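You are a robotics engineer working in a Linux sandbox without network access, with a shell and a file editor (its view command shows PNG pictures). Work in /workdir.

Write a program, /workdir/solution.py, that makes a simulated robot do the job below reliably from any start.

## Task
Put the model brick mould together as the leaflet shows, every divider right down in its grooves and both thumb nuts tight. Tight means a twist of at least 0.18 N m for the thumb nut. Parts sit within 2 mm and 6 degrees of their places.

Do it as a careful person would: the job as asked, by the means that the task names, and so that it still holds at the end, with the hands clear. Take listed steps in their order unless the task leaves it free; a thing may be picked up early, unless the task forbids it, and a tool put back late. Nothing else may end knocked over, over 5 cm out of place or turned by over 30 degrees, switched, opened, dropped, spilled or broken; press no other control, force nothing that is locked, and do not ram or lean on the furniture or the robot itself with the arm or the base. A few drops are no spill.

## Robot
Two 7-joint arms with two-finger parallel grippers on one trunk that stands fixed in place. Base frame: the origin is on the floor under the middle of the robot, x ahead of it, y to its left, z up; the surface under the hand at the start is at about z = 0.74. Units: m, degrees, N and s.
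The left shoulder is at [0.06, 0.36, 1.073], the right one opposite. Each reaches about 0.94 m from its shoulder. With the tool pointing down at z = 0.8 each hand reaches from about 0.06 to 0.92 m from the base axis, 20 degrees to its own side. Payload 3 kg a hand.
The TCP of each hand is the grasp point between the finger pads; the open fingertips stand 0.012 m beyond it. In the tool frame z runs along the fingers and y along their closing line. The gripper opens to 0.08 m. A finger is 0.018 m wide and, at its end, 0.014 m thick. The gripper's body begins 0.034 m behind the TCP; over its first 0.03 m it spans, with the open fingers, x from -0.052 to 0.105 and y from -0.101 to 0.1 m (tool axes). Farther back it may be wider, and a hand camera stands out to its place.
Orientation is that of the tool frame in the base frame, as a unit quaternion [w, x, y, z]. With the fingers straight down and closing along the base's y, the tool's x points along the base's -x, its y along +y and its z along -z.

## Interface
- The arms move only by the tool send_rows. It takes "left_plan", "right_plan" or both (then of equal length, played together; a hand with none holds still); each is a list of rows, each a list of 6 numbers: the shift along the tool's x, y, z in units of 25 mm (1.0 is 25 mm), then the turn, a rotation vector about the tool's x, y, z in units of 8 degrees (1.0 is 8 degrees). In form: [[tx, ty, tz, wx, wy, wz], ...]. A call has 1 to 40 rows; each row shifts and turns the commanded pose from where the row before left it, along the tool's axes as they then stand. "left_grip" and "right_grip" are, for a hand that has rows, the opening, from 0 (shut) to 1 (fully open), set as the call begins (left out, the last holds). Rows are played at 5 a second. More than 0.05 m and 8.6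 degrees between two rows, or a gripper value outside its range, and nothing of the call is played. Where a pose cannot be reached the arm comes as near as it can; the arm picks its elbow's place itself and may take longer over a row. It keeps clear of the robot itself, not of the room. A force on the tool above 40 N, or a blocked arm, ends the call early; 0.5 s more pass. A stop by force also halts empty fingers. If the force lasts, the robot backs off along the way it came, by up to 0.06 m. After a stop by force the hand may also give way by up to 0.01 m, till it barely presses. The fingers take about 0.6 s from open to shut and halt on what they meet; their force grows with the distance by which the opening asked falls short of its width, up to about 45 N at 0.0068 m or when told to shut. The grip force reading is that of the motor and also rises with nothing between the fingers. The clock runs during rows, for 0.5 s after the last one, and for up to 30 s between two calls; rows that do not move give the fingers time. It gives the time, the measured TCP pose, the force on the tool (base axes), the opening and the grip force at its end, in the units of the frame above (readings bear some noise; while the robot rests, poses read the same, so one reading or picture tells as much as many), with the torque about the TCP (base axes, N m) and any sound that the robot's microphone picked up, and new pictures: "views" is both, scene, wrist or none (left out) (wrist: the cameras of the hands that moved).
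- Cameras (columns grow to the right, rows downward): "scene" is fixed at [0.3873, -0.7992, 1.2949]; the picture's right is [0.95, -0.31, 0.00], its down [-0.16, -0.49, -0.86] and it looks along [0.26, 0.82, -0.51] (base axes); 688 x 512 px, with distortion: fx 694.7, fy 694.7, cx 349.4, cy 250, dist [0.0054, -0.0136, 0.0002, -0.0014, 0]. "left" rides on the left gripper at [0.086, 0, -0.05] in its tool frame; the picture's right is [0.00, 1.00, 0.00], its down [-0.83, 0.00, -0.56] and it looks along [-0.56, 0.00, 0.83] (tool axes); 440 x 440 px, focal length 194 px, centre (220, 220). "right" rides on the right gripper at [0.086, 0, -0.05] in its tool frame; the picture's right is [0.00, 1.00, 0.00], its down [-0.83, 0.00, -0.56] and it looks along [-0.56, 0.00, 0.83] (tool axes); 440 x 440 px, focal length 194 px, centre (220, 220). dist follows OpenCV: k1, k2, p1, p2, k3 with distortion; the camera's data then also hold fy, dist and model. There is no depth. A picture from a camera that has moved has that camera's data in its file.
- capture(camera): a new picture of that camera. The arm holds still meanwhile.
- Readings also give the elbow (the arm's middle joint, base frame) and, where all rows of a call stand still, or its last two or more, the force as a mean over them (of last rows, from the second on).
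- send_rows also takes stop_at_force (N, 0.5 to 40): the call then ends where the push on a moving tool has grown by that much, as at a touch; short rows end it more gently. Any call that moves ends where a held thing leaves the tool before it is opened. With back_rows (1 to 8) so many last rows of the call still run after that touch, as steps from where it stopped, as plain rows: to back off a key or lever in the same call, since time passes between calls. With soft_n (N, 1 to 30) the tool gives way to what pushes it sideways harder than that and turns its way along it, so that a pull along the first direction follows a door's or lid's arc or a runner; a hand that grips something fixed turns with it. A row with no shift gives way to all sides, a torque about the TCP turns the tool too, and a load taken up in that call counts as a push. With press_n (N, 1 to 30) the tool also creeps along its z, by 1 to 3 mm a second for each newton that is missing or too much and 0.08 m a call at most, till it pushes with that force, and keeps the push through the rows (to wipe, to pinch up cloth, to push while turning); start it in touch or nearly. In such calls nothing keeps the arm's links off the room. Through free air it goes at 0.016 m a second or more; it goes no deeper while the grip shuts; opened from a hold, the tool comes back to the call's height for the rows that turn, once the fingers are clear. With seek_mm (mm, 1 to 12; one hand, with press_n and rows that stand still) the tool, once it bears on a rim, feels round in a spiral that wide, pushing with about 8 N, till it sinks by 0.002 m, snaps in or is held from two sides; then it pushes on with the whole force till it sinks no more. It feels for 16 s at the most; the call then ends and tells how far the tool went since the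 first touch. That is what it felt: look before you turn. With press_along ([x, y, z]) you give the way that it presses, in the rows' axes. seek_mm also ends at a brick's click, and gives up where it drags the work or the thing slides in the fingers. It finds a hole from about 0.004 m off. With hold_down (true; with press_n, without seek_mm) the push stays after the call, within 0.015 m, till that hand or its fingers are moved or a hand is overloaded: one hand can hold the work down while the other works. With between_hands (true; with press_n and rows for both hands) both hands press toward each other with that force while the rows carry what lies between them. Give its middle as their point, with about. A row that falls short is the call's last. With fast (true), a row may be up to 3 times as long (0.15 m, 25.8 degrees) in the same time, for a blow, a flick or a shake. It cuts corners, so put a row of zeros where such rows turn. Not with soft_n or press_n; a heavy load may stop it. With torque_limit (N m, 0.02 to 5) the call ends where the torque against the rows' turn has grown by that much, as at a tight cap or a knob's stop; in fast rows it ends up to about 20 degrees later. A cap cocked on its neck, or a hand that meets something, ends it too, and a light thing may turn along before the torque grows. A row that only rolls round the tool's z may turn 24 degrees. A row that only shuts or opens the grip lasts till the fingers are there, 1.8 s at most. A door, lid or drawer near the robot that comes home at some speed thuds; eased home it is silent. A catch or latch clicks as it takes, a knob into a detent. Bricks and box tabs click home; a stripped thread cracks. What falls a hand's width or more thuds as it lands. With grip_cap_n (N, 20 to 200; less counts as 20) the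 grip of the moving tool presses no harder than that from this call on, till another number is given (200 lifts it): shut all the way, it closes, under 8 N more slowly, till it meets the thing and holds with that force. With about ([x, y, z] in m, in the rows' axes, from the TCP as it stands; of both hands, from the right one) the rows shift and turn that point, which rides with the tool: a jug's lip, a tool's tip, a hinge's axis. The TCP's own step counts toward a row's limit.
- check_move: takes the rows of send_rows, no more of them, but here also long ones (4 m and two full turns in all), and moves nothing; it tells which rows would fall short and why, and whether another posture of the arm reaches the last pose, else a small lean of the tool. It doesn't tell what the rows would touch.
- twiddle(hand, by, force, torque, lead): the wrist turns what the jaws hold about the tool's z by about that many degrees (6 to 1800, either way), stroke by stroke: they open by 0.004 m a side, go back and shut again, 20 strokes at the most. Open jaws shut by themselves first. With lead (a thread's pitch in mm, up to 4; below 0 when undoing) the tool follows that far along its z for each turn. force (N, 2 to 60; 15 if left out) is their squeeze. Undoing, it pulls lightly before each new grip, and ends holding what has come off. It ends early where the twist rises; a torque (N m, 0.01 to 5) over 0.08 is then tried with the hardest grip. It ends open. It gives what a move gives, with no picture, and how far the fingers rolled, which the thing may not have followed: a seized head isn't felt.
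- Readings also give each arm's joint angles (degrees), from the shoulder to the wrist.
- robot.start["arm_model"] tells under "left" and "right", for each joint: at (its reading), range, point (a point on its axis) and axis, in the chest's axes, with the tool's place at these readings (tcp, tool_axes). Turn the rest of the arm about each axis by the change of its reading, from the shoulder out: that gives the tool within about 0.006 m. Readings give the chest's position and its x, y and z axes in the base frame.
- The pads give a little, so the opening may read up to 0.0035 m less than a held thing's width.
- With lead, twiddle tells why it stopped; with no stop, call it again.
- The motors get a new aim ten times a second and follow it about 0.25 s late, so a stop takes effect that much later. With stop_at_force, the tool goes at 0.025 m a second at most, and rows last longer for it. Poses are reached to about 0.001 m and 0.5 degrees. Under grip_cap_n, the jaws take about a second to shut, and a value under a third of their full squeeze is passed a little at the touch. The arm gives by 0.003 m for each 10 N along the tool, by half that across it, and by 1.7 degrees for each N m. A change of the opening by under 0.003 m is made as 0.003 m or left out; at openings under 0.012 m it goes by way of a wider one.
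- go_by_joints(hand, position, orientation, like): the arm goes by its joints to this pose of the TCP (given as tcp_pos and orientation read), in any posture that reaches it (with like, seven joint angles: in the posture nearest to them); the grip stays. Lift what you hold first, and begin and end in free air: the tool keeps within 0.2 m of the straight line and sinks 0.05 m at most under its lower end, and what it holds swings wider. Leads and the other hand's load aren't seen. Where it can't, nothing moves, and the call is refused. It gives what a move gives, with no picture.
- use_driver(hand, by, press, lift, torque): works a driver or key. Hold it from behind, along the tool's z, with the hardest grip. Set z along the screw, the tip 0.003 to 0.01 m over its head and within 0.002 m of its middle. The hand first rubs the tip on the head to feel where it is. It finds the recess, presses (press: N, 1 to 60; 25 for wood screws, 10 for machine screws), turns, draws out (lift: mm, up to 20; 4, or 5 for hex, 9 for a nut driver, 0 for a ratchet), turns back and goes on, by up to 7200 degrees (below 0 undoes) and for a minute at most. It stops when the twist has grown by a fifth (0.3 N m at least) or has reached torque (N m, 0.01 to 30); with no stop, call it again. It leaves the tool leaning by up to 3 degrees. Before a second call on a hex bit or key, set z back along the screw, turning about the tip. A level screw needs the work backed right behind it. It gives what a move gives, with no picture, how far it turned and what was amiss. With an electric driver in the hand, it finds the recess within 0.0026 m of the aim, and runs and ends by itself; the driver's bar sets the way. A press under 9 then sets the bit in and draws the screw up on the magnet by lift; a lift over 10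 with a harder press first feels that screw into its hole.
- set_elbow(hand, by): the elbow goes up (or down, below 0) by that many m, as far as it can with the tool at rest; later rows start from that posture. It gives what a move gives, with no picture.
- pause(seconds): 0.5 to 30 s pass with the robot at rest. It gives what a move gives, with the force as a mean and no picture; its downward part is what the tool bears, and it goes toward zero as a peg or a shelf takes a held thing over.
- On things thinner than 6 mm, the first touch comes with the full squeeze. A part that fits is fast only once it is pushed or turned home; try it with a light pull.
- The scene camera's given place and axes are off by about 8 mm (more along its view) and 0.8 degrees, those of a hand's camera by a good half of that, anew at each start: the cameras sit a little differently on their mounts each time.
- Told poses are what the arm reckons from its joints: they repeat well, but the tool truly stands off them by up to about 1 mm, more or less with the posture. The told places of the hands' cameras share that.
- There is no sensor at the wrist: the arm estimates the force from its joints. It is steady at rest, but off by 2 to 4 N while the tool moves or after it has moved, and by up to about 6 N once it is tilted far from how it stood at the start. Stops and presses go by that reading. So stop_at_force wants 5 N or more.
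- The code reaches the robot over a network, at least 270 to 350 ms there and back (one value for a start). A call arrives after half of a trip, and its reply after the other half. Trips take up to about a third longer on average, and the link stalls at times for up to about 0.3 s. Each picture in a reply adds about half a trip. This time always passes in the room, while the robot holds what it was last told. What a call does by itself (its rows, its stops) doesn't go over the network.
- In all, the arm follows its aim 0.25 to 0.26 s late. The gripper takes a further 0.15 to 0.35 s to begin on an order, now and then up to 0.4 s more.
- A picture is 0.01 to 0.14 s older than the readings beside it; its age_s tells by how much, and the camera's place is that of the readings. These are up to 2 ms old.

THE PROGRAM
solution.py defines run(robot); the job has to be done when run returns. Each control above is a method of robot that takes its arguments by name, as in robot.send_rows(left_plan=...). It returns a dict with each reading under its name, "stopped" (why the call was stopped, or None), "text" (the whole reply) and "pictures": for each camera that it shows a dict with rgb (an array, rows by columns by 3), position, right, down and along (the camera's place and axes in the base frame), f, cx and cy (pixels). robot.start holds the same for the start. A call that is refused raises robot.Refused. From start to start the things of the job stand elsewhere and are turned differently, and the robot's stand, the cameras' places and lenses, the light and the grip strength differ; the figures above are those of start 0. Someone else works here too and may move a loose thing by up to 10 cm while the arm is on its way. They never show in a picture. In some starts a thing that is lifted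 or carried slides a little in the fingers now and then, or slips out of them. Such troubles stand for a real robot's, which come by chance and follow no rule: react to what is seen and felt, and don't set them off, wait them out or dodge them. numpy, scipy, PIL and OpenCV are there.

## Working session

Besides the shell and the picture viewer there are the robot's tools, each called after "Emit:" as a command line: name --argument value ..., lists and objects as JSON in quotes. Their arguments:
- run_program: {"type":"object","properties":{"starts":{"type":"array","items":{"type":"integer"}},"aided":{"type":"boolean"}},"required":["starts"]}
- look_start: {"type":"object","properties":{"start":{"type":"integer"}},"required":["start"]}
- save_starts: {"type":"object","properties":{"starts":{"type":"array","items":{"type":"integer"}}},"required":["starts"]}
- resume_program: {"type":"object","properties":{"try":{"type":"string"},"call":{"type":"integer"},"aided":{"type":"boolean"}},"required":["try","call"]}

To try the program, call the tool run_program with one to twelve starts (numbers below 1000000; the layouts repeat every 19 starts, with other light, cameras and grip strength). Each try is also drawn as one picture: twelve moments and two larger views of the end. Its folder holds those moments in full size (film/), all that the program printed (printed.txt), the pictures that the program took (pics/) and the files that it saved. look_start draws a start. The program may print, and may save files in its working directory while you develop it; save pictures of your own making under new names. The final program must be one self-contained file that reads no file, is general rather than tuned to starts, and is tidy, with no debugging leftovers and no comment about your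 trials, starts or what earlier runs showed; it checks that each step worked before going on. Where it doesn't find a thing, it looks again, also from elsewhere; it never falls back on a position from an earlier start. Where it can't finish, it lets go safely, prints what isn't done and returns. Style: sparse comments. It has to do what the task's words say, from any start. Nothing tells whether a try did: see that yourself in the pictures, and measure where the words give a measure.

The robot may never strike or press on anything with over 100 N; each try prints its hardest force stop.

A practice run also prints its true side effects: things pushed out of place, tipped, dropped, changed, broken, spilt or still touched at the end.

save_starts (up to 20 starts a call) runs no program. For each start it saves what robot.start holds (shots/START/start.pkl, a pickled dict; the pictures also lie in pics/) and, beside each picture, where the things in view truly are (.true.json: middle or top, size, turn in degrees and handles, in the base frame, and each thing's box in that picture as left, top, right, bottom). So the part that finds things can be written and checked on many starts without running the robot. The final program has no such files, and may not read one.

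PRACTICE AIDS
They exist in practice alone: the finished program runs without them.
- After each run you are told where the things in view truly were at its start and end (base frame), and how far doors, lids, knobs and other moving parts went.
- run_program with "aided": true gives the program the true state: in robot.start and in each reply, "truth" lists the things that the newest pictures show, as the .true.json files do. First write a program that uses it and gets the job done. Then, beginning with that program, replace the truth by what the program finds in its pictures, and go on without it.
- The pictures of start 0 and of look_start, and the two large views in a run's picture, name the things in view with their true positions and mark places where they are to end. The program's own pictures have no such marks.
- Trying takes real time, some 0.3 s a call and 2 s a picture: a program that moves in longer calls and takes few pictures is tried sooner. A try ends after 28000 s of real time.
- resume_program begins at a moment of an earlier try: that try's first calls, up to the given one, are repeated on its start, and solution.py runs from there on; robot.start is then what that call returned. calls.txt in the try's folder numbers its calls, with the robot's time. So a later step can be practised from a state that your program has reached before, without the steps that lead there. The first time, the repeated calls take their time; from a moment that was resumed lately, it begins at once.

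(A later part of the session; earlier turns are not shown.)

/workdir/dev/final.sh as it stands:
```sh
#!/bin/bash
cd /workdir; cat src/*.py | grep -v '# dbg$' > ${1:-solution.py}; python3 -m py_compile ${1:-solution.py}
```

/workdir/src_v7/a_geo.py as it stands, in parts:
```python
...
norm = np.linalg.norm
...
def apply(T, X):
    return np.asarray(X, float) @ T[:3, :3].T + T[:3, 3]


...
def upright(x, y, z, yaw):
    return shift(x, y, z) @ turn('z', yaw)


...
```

```bash
cd /workdir && dev/final.sh && python3 dev/unused.py solution.py; cp solution.py dev/final_d.py; diff dev/final_c.py solution.py; grep -E "^(judge|!!|pick|  plate|  near|setup)" runs/037_start1020/dbg.txt | cut -c1-135
```

```text
arg doubt arm
1206a1207
>         self.vain_searches = 0
1383a1385
>             distance *= (1, 0.8, 1.15)[self.vain_searches % 3]
1391a1394
>         self.vain_searches = 0 if self.known(shape) else self.vain_searches + 1
1658c1661
<         if not all([self.register(view, 2.5, [(shape, self.plate @ seat)] * (shape is not SPINE)) for view in views]):
---
>         if not all([self.register(view, 2.5, [(shape, self.plate @ seat)]) for view in views]):
1757c1760
<             if tries[len(self.todo)] > 24:
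---
>             if tries[len(self.todo)] > 24 or self.vain_searches > 5:
setup right 0.85413975 [726.6 126.  740.2] -93.68 [ 6.3 -0.7  3.8 -0.1  0.2 -0.1] [ 0.9 -0.9 -1.2 -0.3  0.2 -0.1] [0.4 0.3 0.4 0.5]
setup left 0.8585452 [726.2 125.7 740.4] -93.38 [ 2.   0.8 10.5  0.4  0.6 -0.1] [-0.9 -1.3  0.5 -0.1  0.1  0.4] [0.2 0.3 0.2 0.4]
pick spine left 37 True q 0.56 [-0.9 -0.6  0.5 -0.1 -0.1 -0.3] hand [838.1 394.1 775.7 -96.6   0.   -0.3] open 20 [ 0.  0. 26.]
  near q 0.64 0.62 [ 0.2 -0.1 -0.1 -0.  -0.   0.3] [-0.5 -0.   0.1  0.3 -0.   0.2]
  plate [-1.1  0.6 -0.5 -0.1  0.   0.1] q 0.56
  plate [ 0.  -0.1  0.2 -0.   0.1 -0.1] q 0.43
  plate [ 0.2 -0.2  0.2 -0.   0.  -0.1] q 0.22
  plate [ 0.6  0.2  0.1 -0.  -0.   0. ] q 0.20
  plate [ 1.1 -0.1 -0.  -0.   0.  -0. ] q 0.22
judge spine 58 [ 0.4 -0.2  0.1  0.4  0.3 -0.1] apart 0.8 q [0.25, -0.03, -0.01]
judge spine 62 [ 0.2 -0.   1.8 -0.2  0.6 -0. ] apart 2.7 q [0.36, -0.02, 0.05]
pick rail right 65 True q 0.84 [ 0.6 -0.7  0.9 -0.   0.  -0.2] hand [ 802.7 -227.7  776.3   92.    -0.    -0. ] open 28 [48.   0.  28.5
  near q 0.85 0.83 [-0.3  0.2  0.2  0.  -0.  -0. ] [-0.1  0.1  0.4  0.  -0.   0. ]
  plate [ 0.5  0.1  0.4  0.  -0.1  0.1] q 0.49
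  plate [ 0.1  0.1  0.2 -0.1  0.  -0.1] q 0.45
  plate [-0.3  0.   0.1  0.  -0.  -0.1] q 0.43
judge rail 89 [-0.  -0.3  0.6  0.4  0.1  0.2] apart 1.1 q [0.59]
judge spine 94 [-0.4  0.2  2.7 -0.3  0.7 -0.1] apart 3.9 q [0.32, 0.08, 0.03]
pick rail right 97 True q 0.89 [ 0.2 -1.   0.9  0.   0.  -0.3] hand [ 865.  -177.8  776.    92.1    0.6  -15. ] open 28 [ 0.   0.  28.5
  near q 0.79 0.82 [-0.   0.1  0.2 -0.  -0.   0. ] [ 0.   0.1 -0.  -0.   0.   0. ]
judge spine 112 [-0.5 -0.1  2.3 -0.5  0.4 -0.1] apart 3.0 q [0.28, 0.09, -0.09]
pick rail left 114 True q 0.68 [-2.4  1.3  1.2  0.  -0.   0.3] hand [470.   30.  768.5 -90.   -0.    0. ] open 28 [ 0.   0.  28.5]
  near q 0.69 0.68 [ 0.1  0.2 -0.4 -0.   0.  -0. ] [ 0.   0.2 -0.2  0.   0.  -0.1]
  plate [ 1.1 -0.2  0.2 -0.   0.   0.3] q 0.46
  plate [ 0.  -0.   0.3 -0.   0.  -0.1] q 0.35
  plate [-0.3 -0.2  0.   0.  -0.1 -0.1] q 0.30
  plate [ 1.1 -0.1 -0.2 -0.   0.   0. ] q 0.23
judge rail 133 [-0.4 -0.3 -0.3 -0.7 -0.2  0.3] apart 1.3 q [0.46]
judge spine 137 [ 0.7 -2.6  0.4 14.7 -0.4 -0. ] apart 6.5 q [0.07, -0.07, 0.21]
judge spine 153 [-0.6  0.2  1.2 -1.4  0.7  0.1] apart 2.4 q [0.35, 0.07, -0.05]
pick divider left 155 True q 0.36 [-0.1 -0.7  0.6 -0.4 -0.  -0.4] hand [690.8 350.9 787.7  -6.7   0.    0.1] open 36 [ 0.  0. 38.]
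  near q 0.47 0.44 [0.  0.3 0.2 0.6 0.  0.2] [0.  0.1 0.3 0.6 0.  0.3]
  plate [-0.8  0.3 -0.2 -0.2  0.1  0.1] q 0.48
  plate [-0.2  0.1  0.1  0.   0.1  0.1] q 0.44
  plate [ 0.1 -0.3  0.7  0.  -0.1  0. ] q 0.32
judge divider 173 [-0.3  0.3  0.3 -0.1 -0.4  0.7] apart 0.9 q [0.28]
pick divider left 177 True q 0.40 [0.6 0.1 0.6 0.2 0.  0.3] hand [625.9 358.2 787.7  -7.4   0.    0.3] open 36 [ 0.  0. 38.]
  near q 0.56 0.51 [-0.  -0.1  0.4 -0.5 -0.   0. ] [-0.   0.   0.4 -0.2 -0.   0.1]
  plate [-1.2  0.5  0.3 -0.   0.  -0.1] q 0.41
  plate [ 0.1 -0.2  0.1  0.1  0.1 -0.1] q 0.40
  plate [ 0.2  0.1  0.4 -0.1 -0.1 -0.1] q 0.29
judge divider 195 [ 0.4  0.2  0.6 -0.7 -0.2 -0.2] apart 0.8 q [0.27]
pick divider left 199 True q 0.32 [ 0.3 -1.3  0.6 -0.5 -0.  -0.1] hand [763.  403.2 787.7  -6.8  -0.   -0.1] open 36 [ 0.  0. 38.]
  near q 0.41 0.39 [-0.3  0.2  0.3  0.5  0.  -0.1] [-0.2 -0.   0.5  0.2  0.   0. ]
  plate [-1.2  0.3 -0.2  0.  -0.1  0. ] q 0.47
  plate [-0.   0.   0.3  0.   0.  -0.1] q 0.40
  plate [ 0.2 -0.1  0.6 -0.   0.   0. ] q 0.29
judge divider 217 [ 0.4  0.4  0.4 -0.  -0.3  0.5] apart 1.0 q [0.27]
pick divider left 221 True q 0.44 [ 0.8 -0.7  0.7 -0.   0.   0.2] hand [705.  470.9 787.6  -7.    0.    0. ] open 36 [ 0.  0. 38.]
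  near q 0.44 0.44 [-0.4  0.2 -0.2 -0.  -0.  -0.3] [-0.2 -0.1  0.1 -0.   0.  -0.3]
  plate [-0.3 -0.1 -0.5 -0.1 -0.   0.1] q 0.47
  plate [-0.1  0.3  0.3  0.   0.   0.1] q 0.43
  plate [-0.2 -0.1  0.6 -0.   0.1 -0.1] q 0.31
judge divider 239 [ 0.6  0.   0.5 -0.1 -0.2  0.2] apart 0.8 q [0.3]
pick divider left 243 True q 0.48 [-0.1 -0.4  0.6 -0.5  0.  -0.2] hand [639.9 477.8 787.7  -6.8   0.    0. ] open 36 [ 0.  0. 38.]
  near q 0.54 0.54 [-0.1  0.6  0.2  0.4 -0.  -0. ] [-0.1  0.1  0.7  0.3  0.   0.2]
  plate [-0.1  0.4 -0.8 -0.1  0.   0.1] q 0.41
  plate [-0.2 -0.   0.7  0.  -0.1  0. ] q 0.38
  plate [ 0.2 -0.   0.6 -0.   0.1 -0. ] q 0.27
judge divider 261 [ 0.4 -0.4  0.3 -0.   0.1 -0.1] apart 0.6 q [0.27]
pick bar left 265 True q 0.37 [-0.5 -0.5 -0.1 -0.   0.   0.2] hand [682.4 -93.2 760.7 -88.1  -0.   -0. ] open 80 [ 0.  0. 13.]
  near q 0.46 0.29 [ 0.4  1.2 -0.2  0.   0.   0.2] [ 0.1  0.7  0.2 -0.  -0.   0. ]
  plate [-1.1  0.2  0.8  0.   0.2  0.1] q 0.39
  plate [-0.  -0.   0.1  0.   0.  -0.1] q 0.34
  plate [-0.  -0.2  0.1 -0.1 -0.1  0. ] q 0.30
judge bar 283 [-0.4 -0.  -0.3  1.1  0.4 -0.9] apart 1.1 q [0.2]
pick bar left 287 True q 0.48 [-0.  -0.9 -0.  -0.   0.   0.1] hand [ 684.3 -150.4  762.5  -88.   -15.    -0.5] open 80 [-0.  -2.8 14.8]
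  near q 0.52 0.36 [-0.   1.9 -0.5 -0.   0.  -0. ] [-0.   0.5  0.  -0.  -0.  -0.6]
  plate [ 1.2  0.8 -0.6 -0.   0.  -0.4] q 0.31
  plate [-0.3 -0.   0.3  0.  -0.   0. ] q 0.31
  plate [0.2 0.  0.1 0.  0.  0. ] q 0.20
  plate [ 0.   0.1  0.  -0.   0.   0. ] q 0.23
judge bar 306 [ 0.4 -0.1 -0.3  0.8  0.2 -0.2] apart 0.7 q [0.22]
pick nut right 311 True q 0.71 [-0.7  0.6  0.8 -0.  -0.  -0. ] hand [ 651.4 -219.5  773.3   63.6   -0.     0. ] open 41.40 [ 0.  -0.  2
  near q -0.54 -0.05 [-0.4  0.1 -0.6  0.   0.  -0. ] [-0.1  0.4 -0.2  0.   0.  -0. ]
!! the nut has been moved
pick nut right 321 True q 0.69 [ 0.1 -0.6  0.6  0.   0.   0. ] hand [ 713.7 -268.4  773.1   52.     0.     0. ] open 41.40 [ 0.  -0.  2
  near q 0.54 0.62 [-0.5  0.7 -0.1  0.   0.  -0. ] [-0.1  0.3  0.1  0.  -0.  -0. ]
  plate [-1.   0.3  0.6  0.1  0.1  0.1] q 0.50
  plate [ 0.2  0.1 -0.   0.   0.1 -0. ] q 0.49
  plate [ 0.2 -0.2  0.1  0.  -0.   0. ] q 0.47
judge nut 368 [-0.2 -0.1 -0.9  0.  -1.8 -0. ] apart 1.1 q [0.5]
pick nut right 372 True q 0.72 [ 0.5 -1.2  0.6  0.  -0.   0. ] hand [ 673.2 -271.8  773.3   54.     0.     0. ] open 41.40 [ 0.   0.  2
  near q 0.61 0.68 [-1.   1.4 -0.4 -0.  -0.  -0. ] [-0.5  1.1  0.  -0.  -0.  -0. ]
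pick nut left 388 True q 0.69 [ 0.   0.4  0.2 -0.  -0.  -0. ] hand [470.   30.  765.5 -90.   -0.    0. ] open 41.40 [ 0.  -0.  25.5]
  near q 0.38 0.47 [ 1.2  0.3 -0.3 -0.   0.  -0. ] [ 0.1  0.  -0.1  0.  -0.  -0. ]
  plate [-0.4 -0.2 -0.8 -0.1 -0.1  0. ] q 0.35
  plate [ 0.1  0.2 -0.   0.   0.   0.1] q 0.31
  plate [ 0.4  0.4  0.2 -0.  -0.  -0.2] q 0.26
  plate [ 0.   0.2  0.   0.   0.  -0.1] q 0.30
judge nut 437 [ 0.2 -0.5 -0.4  2.3 -1.3  0. ] apart 1.1 q [0.29]
```

View /workdir/runs/037_start1020/film.png

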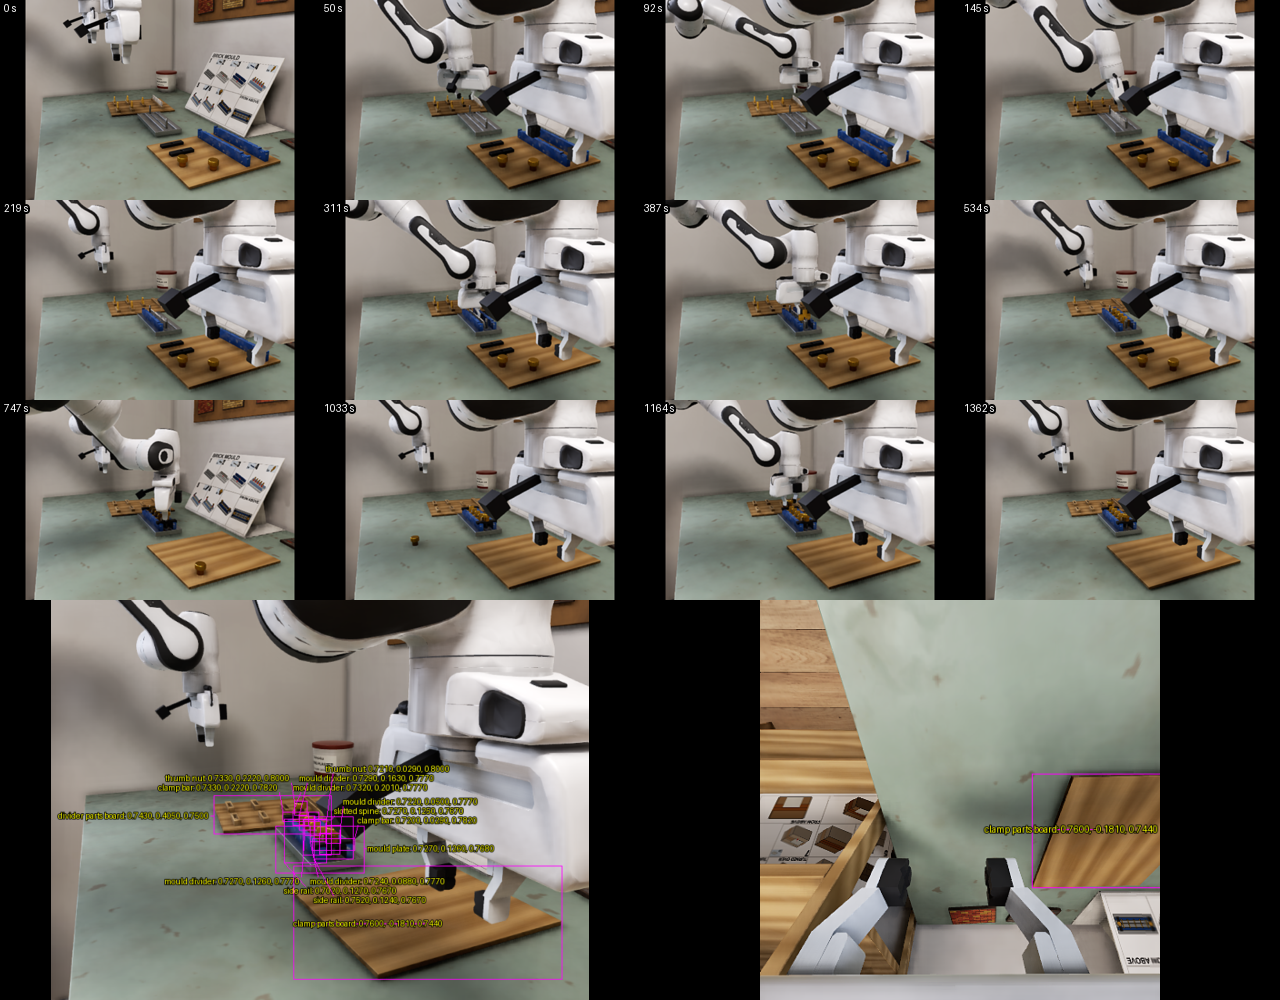

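Emit:
run_program --starts '[1030,1031,1032,1033,1034,1035,1036,1037,1038,1039]'

```text
start 1030: the program ran to its end; ended at 1222 s after 383 calls; force stops 0; side effects: none; picture: runs/038_start1030/film.png
truly, at the start (base frame, m): mould plate middle [0.679, 0.065, 0.768], turned -90.0 degrees; slotted spine middle [0.78, 0.331, 0.764], turned -92.0 degrees; mould divider middle [0.578, 0.399, 0.769], turned -92.0 degrees; mould divider middle [0.573, 0.279, 0.769], turned -92.0 degrees; mould divider middle [0.643, 0.397, 0.769], turned -92.0 degrees; mould divider middle [0.638, 0.277, 0.769], turned -92.0 degrees; mould divider middle [0.705, 0.334, 0.769], turned -92.0 degrees; side rail middle [0.749, -0.208, 0.762], turned -86.0 degrees; clamp bar middle [0.628, -0.125, 0.752], turned -86.0 degrees; side rail middle [0.813, -0.204, 0.762], turned -86.0 degrees; clamp bar middle [0.632, -0.185, 0.752], turned -86.0 degrees; thumb nut middle [0.601, -0.252, 0.761], turned -86.0 degrees; thumb nut middle [0.664, -0.298, 0.761], turned -86.0 degrees; divider parts board middle [0.685, 0.335, 0.75], turned -92.0 degrees; clamp parts board middle [0.709, -0.21, 0.744], turned -86.0 degrees
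truly, at the end (base frame, m): mould plate middle [0.679, 0.066, 0.768], turned -90.0 degrees; slotted spine middle [0.679, 0.066, 0.767], turned -90.0 degrees; mould divider middle [0.68, 0.142, 0.777], turned 179.0 degrees; mould divider middle [0.679, 0.028, 0.777], turned 179.0 degrees; mould divider middle [0.679, 0.104, 0.777], turned 179.0 degrees; mould divider middle [0.678, -0.01, 0.777], turned 179.0 degrees; mould divider middle [0.679, 0.066, 0.777], turned 179.0 degrees; side rail middle [0.654, 0.066, 0.767], turned -90.0 degrees; clamp bar middle [0.678, -0.03, 0.782], turned -91.0 degrees; side rail middle [0.704, 0.066, 0.767], turned 89.0 degrees; clamp bar middle [0.679, 0.163, 0.782], turned -91.0 degrees; thumb nut middle [0.678, -0.031, 0.8], turned -124.0 degrees; thumb nut middle [0.68, 0.163, 0.8], turned -63.0 degrees; divider parts board middle [0.685, 0.335, 0.75], turned -92.0 degrees; clamp parts board middle [0.709, -0.21, 0.744], turned -86.0 degrees
The mould is together and both nuts are tight.

start 1031: the program ran to its end; ended at 1207 s after 375 calls; force stops 0; side effects: none; picture: runs/038_start1031/film.png
truly, at the start (base frame, m): mould plate middle [0.67, -0.028, 0.768], turned -100.0 degrees; slotted spine middle [0.808, 0.265, 0.764], turned -88.0 degrees; mould divider middle [0.602, 0.319, 0.769], turned -88.0 degrees; mould divider middle [0.605, 0.199, 0.769], turned -88.0 degrees; mould divider middle [0.667, 0.321, 0.769], turned -88.0 degrees; mould divider middle [0.67, 0.201, 0.769], turned -88.0 degrees; mould divider middle [0.733, 0.263, 0.769], turned -88.0 degrees; side rail middle [0.75, -0.32, 0.762], turned -90.0 degrees; clamp bar middle [0.635, -0.23, 0.752], turned -90.0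 degrees; side rail middle [0.815, -0.32, 0.762], turned -90.0 degrees; clamp bar middle [0.635, -0.29, 0.752], turned -90.0 degrees; thumb nut middle [0.6, -0.355, 0.761], turned -90.0 degrees; thumb nut middle [0.66, -0.405, 0.761], turned -90.0 degrees; divider parts board middle [0.713, 0.262, 0.75], turned -88.0 degrees; clamp parts board middle [0.71, -0.32, 0.744], turned -90.0 degrees; mould leaflet middle [0.983, -0.041, 0.873], turned -90.0 degrees
truly, at the end (base frame, m): mould plate middle [0.671, -0.028, 0.768], turned -100.0 degrees; slotted spine middle [0.671, -0.028, 0.767], turned -100.0 degrees; mould divider middle [0.684, 0.047, 0.777], turned 170.0 degrees; mould divider middle [0.664, -0.065, 0.777], turned 170.0 degrees; mould divider middle [0.677, 0.01, 0.777], turned 170.0 degrees; mould divider middle [0.658, -0.102, 0.777], turned 170.0 degrees; mould divider middle [0.671, -0.028, 0.777], turned 170.0 degrees; side rail middle [0.646, -0.023, 0.767], turned -100.0 degrees; clamp bar middle [0.687, 0.068, 0.782], turned -100.0 degrees; side rail middle [0.695, -0.032, 0.767], turned 80.0 degrees; clamp bar middle [0.654, -0.122, 0.782], turned -100.0 degrees; thumb nut middle [0.687, 0.068, 0.8], turned -98.0 degrees; thumb nut middle [0.654, -0.123, 0.8], turned -81.0 degrees; clamp parts board middle [0.71, -0.32, 0.744], turned -90.0 degrees; divider parts board middle [0.713, 0.262, 0.75], turned -88.0 degrees; sealed plaster tub middle [0.985, 0.565, 0.803], turned -75.0 degrees
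The mould is together and both nuts are tight.

start 1032: the program ran to its end; ended at 1364 s after 425 calls; force stops 0; side effects: none; picture: runs/038_start1032/film.png
truly, at the start (base frame, m): mould plate middle [0.67, 0.072, 0.768], turned -70.0 degrees; slotted spine middle [0.795, 0.347, 0.764], turned -89.0 degrees; mould divider middle [0.589, 0.405, 0.769], turned -89.0 degrees; mould divider middle [0.591, 0.285, 0.769], turned -89.0 degrees; mould divider middle [0.654, 0.406, 0.769], turned -89.0 degrees; mould divider middle [0.656, 0.286, 0.769], turned -89.0 degrees; mould divider middle [0.72, 0.347, 0.769], turned -89.0 degrees; side rail middle [0.75, -0.22, 0.762], turned -90.0 degrees; clamp bar middle [0.635, -0.13, 0.752], turned -90.0 degrees; side rail middle [0.815, -0.22, 0.762], turned -90.0 degrees; clamp bar middle [0.635, -0.19, 0.752], turned -90.0 degrees; thumb nut middle [0.6, -0.255, 0.761], turned -90.0 degrees; thumb nut middle [0.66, -0.305, 0.761], turned -90.0 degrees; clamp parts board middle [0.71, -0.22, 0.744], turned -90.0 degrees; divider parts board middle [0.7, 0.346, 0.75], turned -89.0 degrees
truly, at the end (base frame, m): mould plate middle [0.67, 0.072, 0.768], turned -70.0 degrees; slotted spine middle [0.67, 0.072, 0.767], turned -70.0 degrees; mould divider middle [0.644, 0.144, 0.777], turned -160.0 degrees; mould divider middle [0.683, 0.037, 0.777], turned -160.0 degrees; mould divider middle [0.696, 0.001, 0.777], turned -160.0 degrees; mould divider middle [0.67, 0.072, 0.777], turned -160.0 degrees; mould divider middle [0.657, 0.108, 0.777], turned -160.0 degrees; side rail middle [0.646, 0.063, 0.767], turned -70.0 degrees; clamp bar middle [0.703, -0.019, 0.782], turned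 -70.0 degrees; side rail middle [0.694, 0.081, 0.767], turned 110.0 degrees; clamp bar middle [0.638, 0.164, 0.782], turned -71.0 degrees; thumb nut middle [0.703, -0.019, 0.8], turned -110.0 degrees; thumb nut middle [0.637, 0.163, 0.8], turned -102.0 degrees; divider parts board middle [0.7, 0.346, 0.75], turned -89.0 degrees; clamp parts board middle [0.71, -0.22, 0.744], turned -90.0 degrees
the bar was missed
The mould is together and both nuts are tight.

start 1033: the program ran to its end; ended at 1243 s after 394 calls; force stops 1, the hardest at 40 N; side effects: none; picture: runs/038_start1033/film.png
truly, at the start (base frame, m): mould plate middle [0.666, -0.028, 0.768], turned -77.0 degrees; slotted spine middle [0.773, 0.258, 0.764], turned -93.0 degrees; mould divider middle [0.572, 0.328, 0.769], turned -93.0 degrees; mould divider middle [0.566, 0.208, 0.769], turned -93.0 degrees; mould divider middle [0.636, 0.325, 0.769], turned -93.0 degrees; mould divider middle [0.631, 0.205, 0.769], turned -93.0 degrees; mould divider middle [0.698, 0.262, 0.769], turned -93.0 degrees; side rail middle [0.755, -0.336, 0.762], turned -91.0 degrees; clamp bar middle [0.642, -0.244, 0.752], turned -91.0 degrees; side rail middle [0.82, -0.337, 0.762], turned -91.0 degrees; clamp bar middle [0.641, -0.304, 0.752], turned -91.0 degrees; thumb nut middle [0.605, -0.368, 0.761], turned -91.0 degrees; thumb nut middle [0.664, -0.419, 0.761], turned -91.0 degrees; divider parts board middle [0.678, 0.263, 0.75], turned -93.0 degrees; clamp parts board middle [0.715, -0.335, 0.744], turned -91.0 degrees
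truly, at the end (base frame, m): mould plate middle [0.666, -0.029, 0.768], turned -77.0 degrees; slotted spine middle [0.666, -0.029, 0.767], turned -77.0 degrees; mould divider middle [0.683, -0.102, 0.777], turned -167.0 degrees; mould divider middle [0.658, 0.009, 0.777], turned -167.0 degrees; mould divider middle [0.649, 0.046, 0.777], turned -167.0 degrees; mould divider middle [0.666, -0.028, 0.777], turned -167.0 degrees; mould divider middle [0.675, -0.065, 0.777], turned -167.0 degrees; side rail middle [0.642, -0.034, 0.767], turned -77.0 degrees; clamp bar middle [0.645, 0.066, 0.782], turned -77.0 degrees; side rail middle [0.69, -0.023, 0.767], turned 103.0 degrees; clamp bar middle [0.689, -0.123, 0.782], turned -77.0 degrees; thumb nut middle [0.688, -0.123, 0.8], turned -107.0 degrees; thumb nut middle [0.645, 0.066, 0.8], turned -88.0 degrees; clamp parts board middle [0.716, -0.335, 0.744], turned -91.0 degrees; divider parts board middle [0.678, 0.263, 0.75], turned -93.0 degrees; sealed plaster tub middle [0.985, 0.565, 0.803], turned -75.0 degrees
the bar was missed
The mould is together and both nuts are tight.

start 1034: the program ran to its end; ended at 1364 s after 443 calls; force stops 0; side effects: none; picture: runs/038_start1034/film.png
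truly, at the start (base frame, m): mould plate middle [0.715, 0.051, 0.768], turned -97.0 degrees; slotted spine middle [0.824, 0.344, 0.764], turned -90.0 degrees; mould divider middle [0.618, 0.404, 0.769], turned -90.0 degrees; mould divider middle [0.619, 0.284, 0.769], turned -90.0 degrees; mould divider middle [0.683, 0.404, 0.769], turned -90.0 degrees; mould divider middle [0.684, 0.284, 0.769], turned -90.0 degrees; mould divider middle [0.749, 0.344, 0.769], turned -90.0 degrees; side rail middle [0.8, -0.22, 0.762], turned -90.0 degrees; clamp bar middle [0.685, -0.13, 0.752], turned -90.0 degrees; side rail middle [0.875, -0.238, 0.762], turned -95.0 degrees; clamp bar middle [0.685, -0.19, 0.752], turned -90.0 degrees; thumb nut middle [0.65, -0.255, 0.761], turned -90.0 degrees; thumb nut middle [0.71, -0.305, 0.761], turned -90.0 degrees; divider parts board middle [0.729, 0.344, 0.75], turned -90.0 degrees; clamp parts board middle [0.76, -0.22, 0.744], turned -90.0 degrees
truly, at the end (base frame, m): mould plate middle [0.715, 0.049, 0.768], turned -97.0 degrees; slotted spine middle [0.715, 0.049, 0.767], turned -97.0 degrees; mould divider middle [0.724, 0.125, 0.777], turned 173.0 degrees; mould divider middle [0.711, 0.012, 0.777], turned 173.0 degrees; mould divider middle [0.72, 0.087, 0.777], turned 173.0 degrees; mould divider middle [0.706, -0.026, 0.777], turned 173.0 degrees; mould divider middle [0.715, 0.049, 0.777], turned 173.0 degrees; side rail middle [0.69, 0.053, 0.767], turned -97.0 degrees; clamp bar middle [0.703, -0.046, 0.782], turned -97.0 degrees; side rail middle [0.74, 0.046, 0.767], turned 83.0 degrees; clamp bar middle [0.727, 0.145, 0.782], turned 83.0 degrees; thumb nut middle [0.704, -0.047, 0.8], turned -90.0 degrees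; thumb nut middle [0.727, 0.146, 0.8], turned -100.0 degrees; divider parts board middle [0.729, 0.344, 0.75], turned -90.0 degrees; clamp parts board middle [0.76, -0.22, 0.744], turned -90.0 degrees
the bar is not right down
The mould is together and both nuts are tight.

start 1035: the program ran to its end; ended at 1269 s after 394 calls; force stops 2, the hardest at 40 N; side effects: none; picture: runs/038_start1035/film.png
truly, at the start (base frame, m): mould plate middle [0.689, 0.1, 0.768], turned -100.0 degrees; slotted spine middle [0.794, 0.392, 0.764], turned -92.0 degrees; mould divider middle [0.591, 0.459, 0.769], turned -92.0 degrees; mould divider middle [0.587, 0.339, 0.769], turned -92.0 degrees; mould divider middle [0.656, 0.457, 0.769], turned -92.0 degrees; mould divider middle [0.652, 0.337, 0.769], turned -92.0 degrees; mould divider middle [0.719, 0.395, 0.769], turned -92.0 degrees; side rail middle [0.754, -0.169, 0.762], turned -90.0 degrees; clamp bar middle [0.64, -0.078, 0.752], turned -90.0 degrees; side rail middle [0.819, -0.17, 0.762], turned -90.0 degrees; clamp bar middle [0.639, -0.138, 0.752], turned -90.0 degrees; thumb nut middle [0.604, -0.203, 0.761], turned -90.0 degrees; thumb nut middle [0.663, -0.253, 0.761], turned -90.0 degrees; clamp parts board middle [0.714, -0.169, 0.744], turned -90.0 degrees; divider parts board middle [0.699, 0.395, 0.75], turned -92.0 degrees
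truly, at the end (base frame, m): mould plate middle [0.688, 0.101, 0.768], turned -99.0 degrees; slotted spine middle [0.688, 0.101, 0.767], turned -99.0 degrees; mould divider middle [0.7, 0.176, 0.777], turned 170.0 degrees; mould divider middle [0.682, 0.064, 0.777], turned 170.0 degrees; mould divider middle [0.694, 0.139, 0.777], turned 170.0 degrees; mould divider middle [0.676, 0.026, 0.777], turned 170.0 degrees; mould divider middle [0.688, 0.101, 0.777], turned 170.0 degrees; side rail middle [0.663, 0.106, 0.767], turned -99.0 degrees; clamp bar middle [0.673, 0.006, 0.782], turned -100.0 degrees; side rail middle [0.713, 0.097, 0.767], turned 81.0 degrees; clamp bar middle [0.704, 0.197, 0.782], turned -100.0 degrees; thumb nut middle [0.672, 0.005, 0.8], turned -119.0 degrees; thumb nut middle [0.704, 0.197, 0.8], turned -45.0 degrees; divider parts board middle [0.699, 0.395, 0.75], turned -92.0 degrees; clamp parts board middle [0.714, -0.169, 0.744], turned -90.0 degrees
The mould is together and both nuts are tight.

start 1036: the program ran to its end; ended at 1258 s after 410 calls; force stops 1, the hardest at 40 N; side effects: none; picture: runs/038_start1036/film.png
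truly, at the start (base frame, m): mould plate middle [0.678, 0.101, 0.768], turned -101.0 degrees; slotted spine middle [0.786, 0.38, 0.764], turned -98.0 degrees; mould divider middle [0.591, 0.468, 0.769], turned -98.0 degrees; mould divider middle [0.574, 0.349, 0.769], turned -98.0 degrees; mould divider middle [0.655, 0.459, 0.769], turned -98.0 degrees; mould divider middle [0.639, 0.34, 0.769], turned -98.0 degrees; mould divider middle [0.711, 0.39, 0.769], turned -98.0 degrees; side rail middle [0.747, -0.175, 0.762], turned -85.0 degrees; clamp bar middle [0.626, -0.095, 0.752], turned -85.0 degrees; side rail middle [0.812, -0.17, 0.762], turned -85.0 degrees; clamp bar middle [0.63, -0.155, 0.752], turned -85.0 degrees; thumb nut middle [0.601, -0.222, 0.761], turned -85.0 degrees; thumb nut middle [0.664, -0.267, 0.761], turned -85.0 degrees; divider parts board middle [0.692, 0.393, 0.75], turned -98.0 degrees; clamp parts board middle [0.707, -0.179, 0.744], turned -85.0 degrees
truly, at the end (base frame, m): mould plate middle [0.678, 0.101, 0.768], turned -101.0 degrees; slotted spine middle [0.678, 0.101, 0.767], turned -101.0 degrees; mould divider middle [0.693, 0.175, 0.777], turned 169.0 degrees; mould divider middle [0.671, 0.064, 0.777], turned 169.0 degrees; mould divider middle [0.686, 0.138, 0.777], turned 169.0 degrees; mould divider middle [0.664, 0.026, 0.777], turned 169.0 degrees; mould divider middle [0.678, 0.101, 0.777], turned 169.0 degrees; side rail middle [0.653, 0.105, 0.767], turned -101.0 degrees; clamp bar middle [0.661, 0.006, 0.782], turned -101.0 degrees; side rail middle [0.703, 0.096, 0.767], turned 79.0 degrees; clamp bar middle [0.697, 0.196, 0.782], turned -101.0 degrees; thumb nut middle [0.66, 0.005, 0.8], turned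 -90.0 degrees; thumb nut middle [0.696, 0.196, 0.8], turned -54.0 degrees; divider parts board middle [0.692, 0.393, 0.75], turned -98.0 degrees; clamp parts board middle [0.707, -0.179, 0.744], turned -85.0 degrees
the bar has been moved
The mould is together and both nuts are tight.

start 1037: the program ran to its end; ended at 1393 s after 447 calls; force stops 0; side effects: none; picture: runs/038_start1037/film.png
truly, at the start (base frame, m): mould plate middle [0.726, 0.104, 0.768], turned -92.0 degrees; slotted spine middle [0.846, 0.396, 0.764], turned -93.0 degrees; mould divider middle [0.645, 0.467, 0.769], turned -93.0 degrees; mould divider middle [0.639, 0.347, 0.769], turned -93.0 degrees; mould divider middle [0.71, 0.463, 0.769], turned -93.0 degrees; mould divider middle [0.703, 0.343, 0.769], turned -93.0 degrees; mould divider middle [0.771, 0.4, 0.769], turned -93.0 degrees; side rail middle [0.803, -0.179, 0.762], turned -91.0 degrees; clamp bar middle [0.69, -0.086, 0.752], turned -91.0 degrees; side rail middle [0.868, -0.18, 0.762], turned -91.0 degrees; clamp bar middle [0.689, -0.146, 0.752], turned -91.0 degrees; thumb nut middle [0.652, -0.211, 0.761], turned -91.0 degrees; thumb nut middle [0.711, -0.262, 0.761], turned -91.0 degrees; clamp parts board middle [0.763, -0.178, 0.744], turned -91.0 degrees
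truly, at the end (base frame, m): mould plate middle [0.726, 0.102, 0.768], turned -92.0 degrees; slotted spine middle [0.726, 0.102, 0.767], turned -91.0 degrees; mould divider middle [0.728, 0.178, 0.777], turned 178.0 degrees; mould divider middle [0.725, 0.065, 0.777], turned 178.0 degrees; mould divider middle [0.727, 0.14, 0.777], turned 178.0 degrees; mould divider middle [0.724, 0.027, 0.777], turned 178.0 degrees; mould divider middle [0.726, 0.102, 0.777], turned 178.0 degrees; side rail middle [0.701, 0.103, 0.767], turned -92.0 degrees; clamp bar middle [0.723, 0.006, 0.782], turned -92.0 degrees; side rail middle [0.751, 0.102, 0.767], turned 88.0 degrees; clamp bar middle [0.729, 0.199, 0.782], turned -92.0 degrees; thumb nut middle [0.723, 0.005, 0.8], turned -112.0 degrees; thumb nut middle [0.729, 0.199, 0.8], turned -42.0 degrees; divider parts board middle [0.751, 0.401, 0.75], turned -93.0 degrees; clamp parts board middle [0.763, -0.178, 0.744], turned -91.0 degrees
The mould is together and both nuts are tight.

start 1038: the program ran to its end; ended at 1217 s after 376 calls; force stops 0; side effects: none; picture: runs/038_start1038/film.png
truly, at the start (base frame, m): mould plate middle [0.669, 0.084, 0.768], turned -92.0 degrees; slotted spine middle [0.803, 0.357, 0.764], turned -88.0 degrees; mould divider middle [0.596, 0.411, 0.769], turned -88.0 degrees; mould divider middle [0.6, 0.291, 0.769], turned -88.0 degrees; mould divider middle [0.661, 0.413, 0.769], turned -88.0 degrees; mould divider middle [0.665, 0.293, 0.769], turned -88.0 degrees; mould divider middle [0.728, 0.355, 0.769], turned -88.0 degrees; side rail middle [0.747, -0.199, 0.762], turned -86.0 degrees; clamp bar middle [0.626, -0.118, 0.752], turned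 -86.0 degrees; side rail middle [0.812, -0.194, 0.762], turned -86.0 degrees; clamp bar middle [0.63, -0.178, 0.752], turned -86.0 degrees; thumb nut middle [0.6, -0.245, 0.761], turned -86.0 degrees; thumb nut middle [0.663, -0.29, 0.761], turned -86.0 degrees; divider parts board middle [0.708, 0.354, 0.75], turned -88.0 degrees; clamp parts board middle [0.707, -0.202, 0.744], turned -86.0 degrees
truly, at the end (base frame, m): mould plate middle [0.668, 0.085, 0.768], turned -91.0 degrees; slotted spine middle [0.668, 0.085, 0.767], turned -91.0 degrees; mould divider middle [0.67, 0.162, 0.777], turned 178.0 degrees; mould divider middle [0.667, 0.048, 0.777], turned 179.0 degrees; mould divider middle [0.669, 0.123, 0.777], turned 179.0 degrees; mould divider middle [0.666, 0.01, 0.777], turned 178.0 degrees; mould divider middle [0.668, 0.086, 0.777], turned 178.0 degrees; side rail middle [0.643, 0.086, 0.767], turned -91.0 degrees; clamp bar middle [0.666, -0.011, 0.782], turned -92.0 degrees; side rail middle [0.693, 0.085, 0.767], turned 89.0 degrees; clamp bar middle [0.671, 0.183, 0.782], turned -91.0 degrees; thumb nut middle [0.666, -0.012, 0.8], turned -98.0 degrees; thumb nut middle [0.67, 0.182, 0.8], turned -67.0 degrees; divider parts board middle [0.708, 0.354, 0.75], turned -88.0 degrees; clamp parts board middle [0.707, -0.202, 0.744], turned -86.0 degrees
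The mould is together and both nuts are tight.

start 1039: the program ran to its end; ended at 1918 s after 671 calls; force stops 0; side effects: none; picture: runs/038_start1039/film.png
truly, at the start (base frame, m): mould plate middle [0.726, 0.126, 0.768], turned -93.0 degrees; slotted spine middle [0.837, 0.394, 0.764], turned -97.0 degrees; mould divider middle [0.64, 0.478, 0.769], turned -97.0 degrees; mould divider middle [0.626, 0.359, 0.769], turned -97.0 degrees; mould divider middle [0.705, 0.47, 0.769], turned -97.0 degrees; mould divider middle [0.691, 0.351, 0.769], turned -97.0 degrees; mould divider middle [0.762, 0.403, 0.769], turned -97.0 degrees; side rail middle [0.8, -0.18, 0.762], turned -88.0 degrees; clamp bar middle [0.682, -0.094, 0.752], turned -88.0 degrees; side rail middle [0.865, -0.178, 0.762], turned -88.0 degrees; clamp bar middle [0.684, -0.154, 0.752], turned -88.0 degrees; thumb nut middle [0.651, -0.22, 0.761], turned -88.0 degrees; thumb nut middle [0.713, -0.268, 0.761], turned -88.0 degrees; divider parts board middle [0.743, 0.405, 0.75], turned -97.0 degrees; clamp parts board middle [0.76, -0.181, 0.744], turned -88.0 degrees
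truly, at the end (base frame, m): mould plate middle [0.725, 0.124, 0.768], turned -93.0 degrees; slotted spine middle [0.725, 0.124, 0.767], turned -93.0 degrees; mould divider middle [0.73, 0.2, 0.777], turned 177.0 degrees; mould divider middle [0.724, 0.087, 0.777], turned 177.0 degrees; mould divider middle [0.728, 0.162, 0.777], turned 177.0 degrees; mould divider middle [0.721, 0.049, 0.777], turned 177.0 degrees; mould divider middle [0.726, 0.125, 0.777], turned 177.0 degrees; side rail middle [0.7, 0.126, 0.767], turned -93.0 degrees; clamp bar middle [0.72, 0.028, 0.782], turned -93.0 degrees; side rail middle [0.75, 0.123, 0.767], turned 87.0 degrees; clamp bar middle [0.73, 0.221, 0.782], turned -93.0 degrees; thumb nut middle [0.72, 0.028, 0.8], turned -88.0 degrees; thumb nut middle [0.731, 0.221, 0.8], turned 44.0 degrees; divider parts board middle [0.743, 0.405, 0.75], turned -97.0 degrees; clamp parts board middle [0.76, -0.181, 0.744], turned -88.0 degrees
the divider slipped out of the fingers
the nut slipped out of the fingers
the right hand did not get there
the nut slipped out of the fingers
the nut slipped out of the fingers
the nut slipped out of the fingers
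the left hand did not get there
The mould is together and both nuts are tight.
```

View /workdir/runs/038_start1039/film.png

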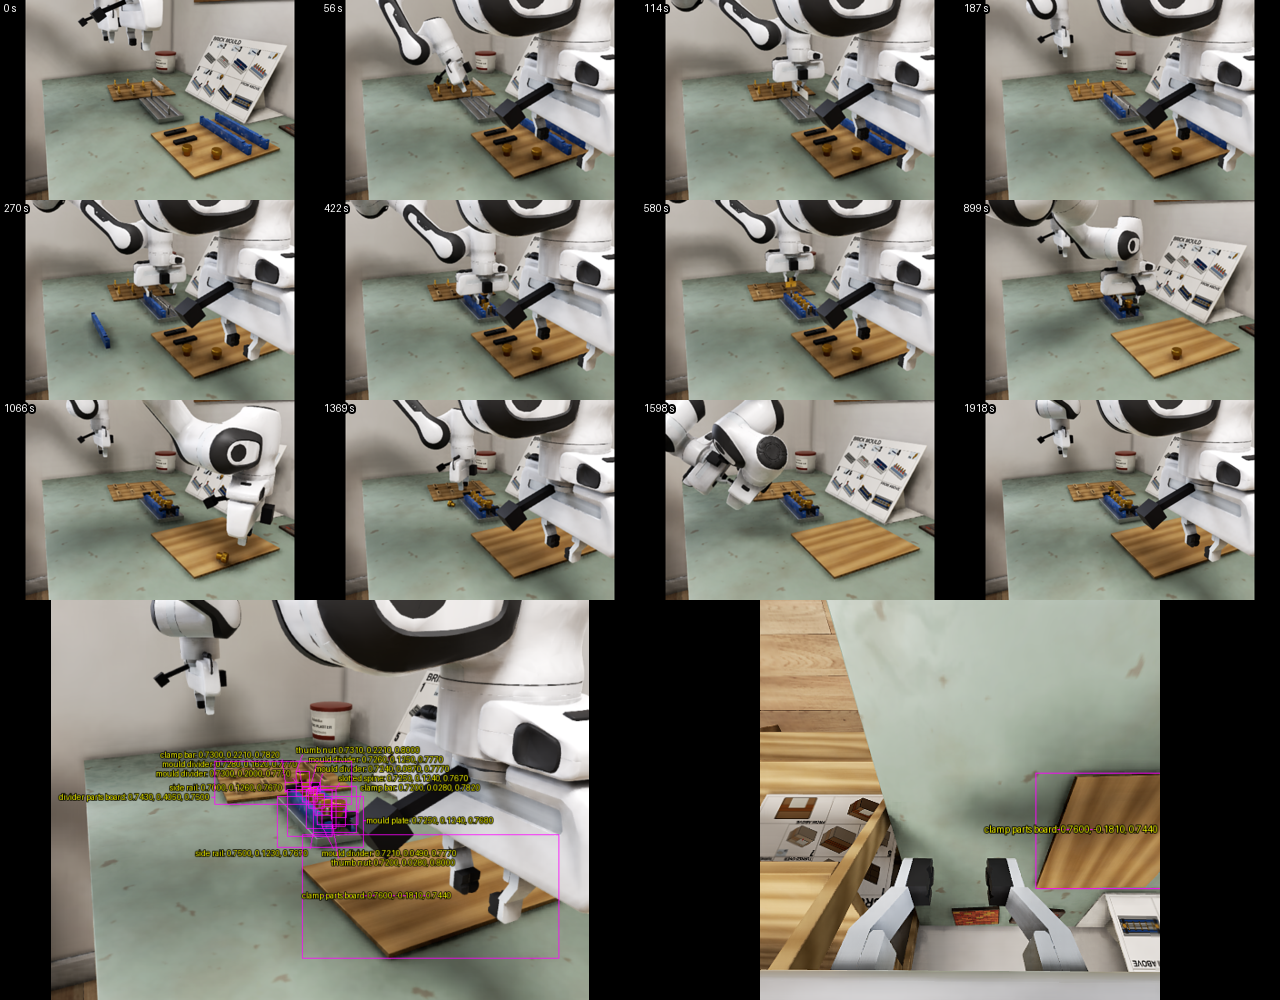

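```bash
cd /workdir && cmp solution.py dev/final_d.py && echo same; grep -nE "dbg|note\(|dump\(|open\(|truth|pickle|Recorder" solution.py; ls runs/038_start1039 | head; for d in runs/038_*; do echo $d $(grep -c twiddle $d/calls.txt) twiddles; done; grep -n "def twiddle" -A16 solution.py
```

```text
same
calls.txt
film
film.png
pics
printed.txt
solution.py
runs/038_start1030 22 twiddles
runs/038_start1031 22 twiddles
runs/038_start1032 22 twiddles
runs/038_start1033 22 twiddles
runs/038_start1034 22 twiddles
runs/038_start1035 22 twiddles
runs/038_start1036 22 twiddles
runs/038_start1037 22 twiddles
runs/038_start1038 22 twiddles
runs/038_start1039 22 twiddles
991:    def twiddle(self, **options):
992-        """Screws the thing between the fingers in. True if it came to resist."""
993-        reason = str(self.read(self.robot.twiddle(hand=self.name, **options))['stopped'])
994-        self.aim = self.pose
995-        slipped = re.search(r'at about ([\d.]+) N m', reason)
996-        return 'torque asked for' in reason or bool(slipped) and float(slipped[1]) > 0.8 * options['torque']
997-
998-    def look(self, free=True):
999-        view = View(self, self.robot.capture(camera=self.name)['pictures'][self.name])
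1000-        if free:
1001-            self.aim = view.tool
1002-        return view
1003-
1004-
1005-def viewpoint(target, yaw, distance, pitch=0.0):
1006-    """The hand pose whose camera looks at the target from that distance."""
1007-    camera = upright(*target, yaw) @ DOWN @ turn('y', pitch) @ frame(MOUNT[:3, :3])
```

```bash
cd /workdir && python3 - <<'E'
import numpy as np, solution as m
# plate x y yaw | spine | 5 dividers | 2 rails | 2 bars | 2 nuts (true ends, mm)
D={1030:"679 66 -90|679 66|680 142 679 28 679 104 678 -10 679 66|654 66 704 66|678 -30 679 163|678 -31 680 163",
1031:"671 -28 -100|671 -28|684 47 664 -65 677 10 658 -102 671 -28|646 -23 695 -32|687 68 654 -122|687 68 654 -123",
1032:"670 72 -70|670 72|644 144 683 37 696 1 670 72 657 108|646 63 694 81|703 -19 638 164|703 -19 637 163",
1033:"666 -29 -77|666 -29|683 -102 658 9 649 46 666 -28 675 -65|642 -34 690 -23|645 66 689 -123|688 -123 645 66",
1034:"715 49 -97|715 49|724 125 711 12 720 87 706 -26 715 49|690 53 740 46|703 -46 727 145|704 -47 727 146",
1035:"688 101 -99|688 101|700 176 682 64 694 139 676 26 688 101|663 106 713 97|673 6 704 197|672 5 704 197",
1036:"678 101 -101|678 101|693 175 671 64 686 138 664 26 678 101|653 105 703 96|661 6 697 196|660 5 696 196",
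1037:"726 102 -92|726 102|728 178 725 65 727 140 724 27 726 102|701 103 751 102|723 6 729 199|723 5 729 199",
1038:"668 85 -91|668 85|670 162 667 48 669 123 666 10 668 86|643 86 693 85|666 -11 671 183|666 -12 670 182",
1039:"725 124 -93|725 124|730 200 724 87 728 162 721 49 726 125|700 126 750 123|720 28 730 221|720 28 731 221"}
for s,t in D.items():
    p,*G=[np.array(g.split(),float) for g in t.split('|')]; out=[]
    P=m.upright(p[0],p[1],0,p[2])
    for n,g in zip(('spine','divider','rail','bar','nut'),G):
        S=np.array([m.apply(P@T,sh.middle)[:2] for sh,T in m.SEATS if sh.name==n])
        out.append(round(float(np.linalg.norm(g.reshape(-1,1,2)-S,axis=2).min(0).max()),1))
    print(s,out)
E
```

```text
1030 [0.0, 1.0, 0.0, 1.4, 1.0]
1031 [0.0, 0.9, 0.8, 1.5, 1.0]
1032 [0.0, 0.7, 0.7, 1.5, 0.2]
1033 [0.0, 1.1, 0.7, 1.3, 1.0]
1034 [0.0, 1.0, 1.0, 1.3, 0.9]
1035 [0.0, 0.5, 1.1, 0.8, 0.9]
1036 [0.0, 0.8, 0.9, 1.5, 0.9]
1037 [0.0, 1.2, 0.9, 1.0, 0.4]
1038 [0.0, 1.2, 0.6, 1.7, 0.3]
1039 [0.0, 1.4, 0.7, 0.9, 0.9]
```

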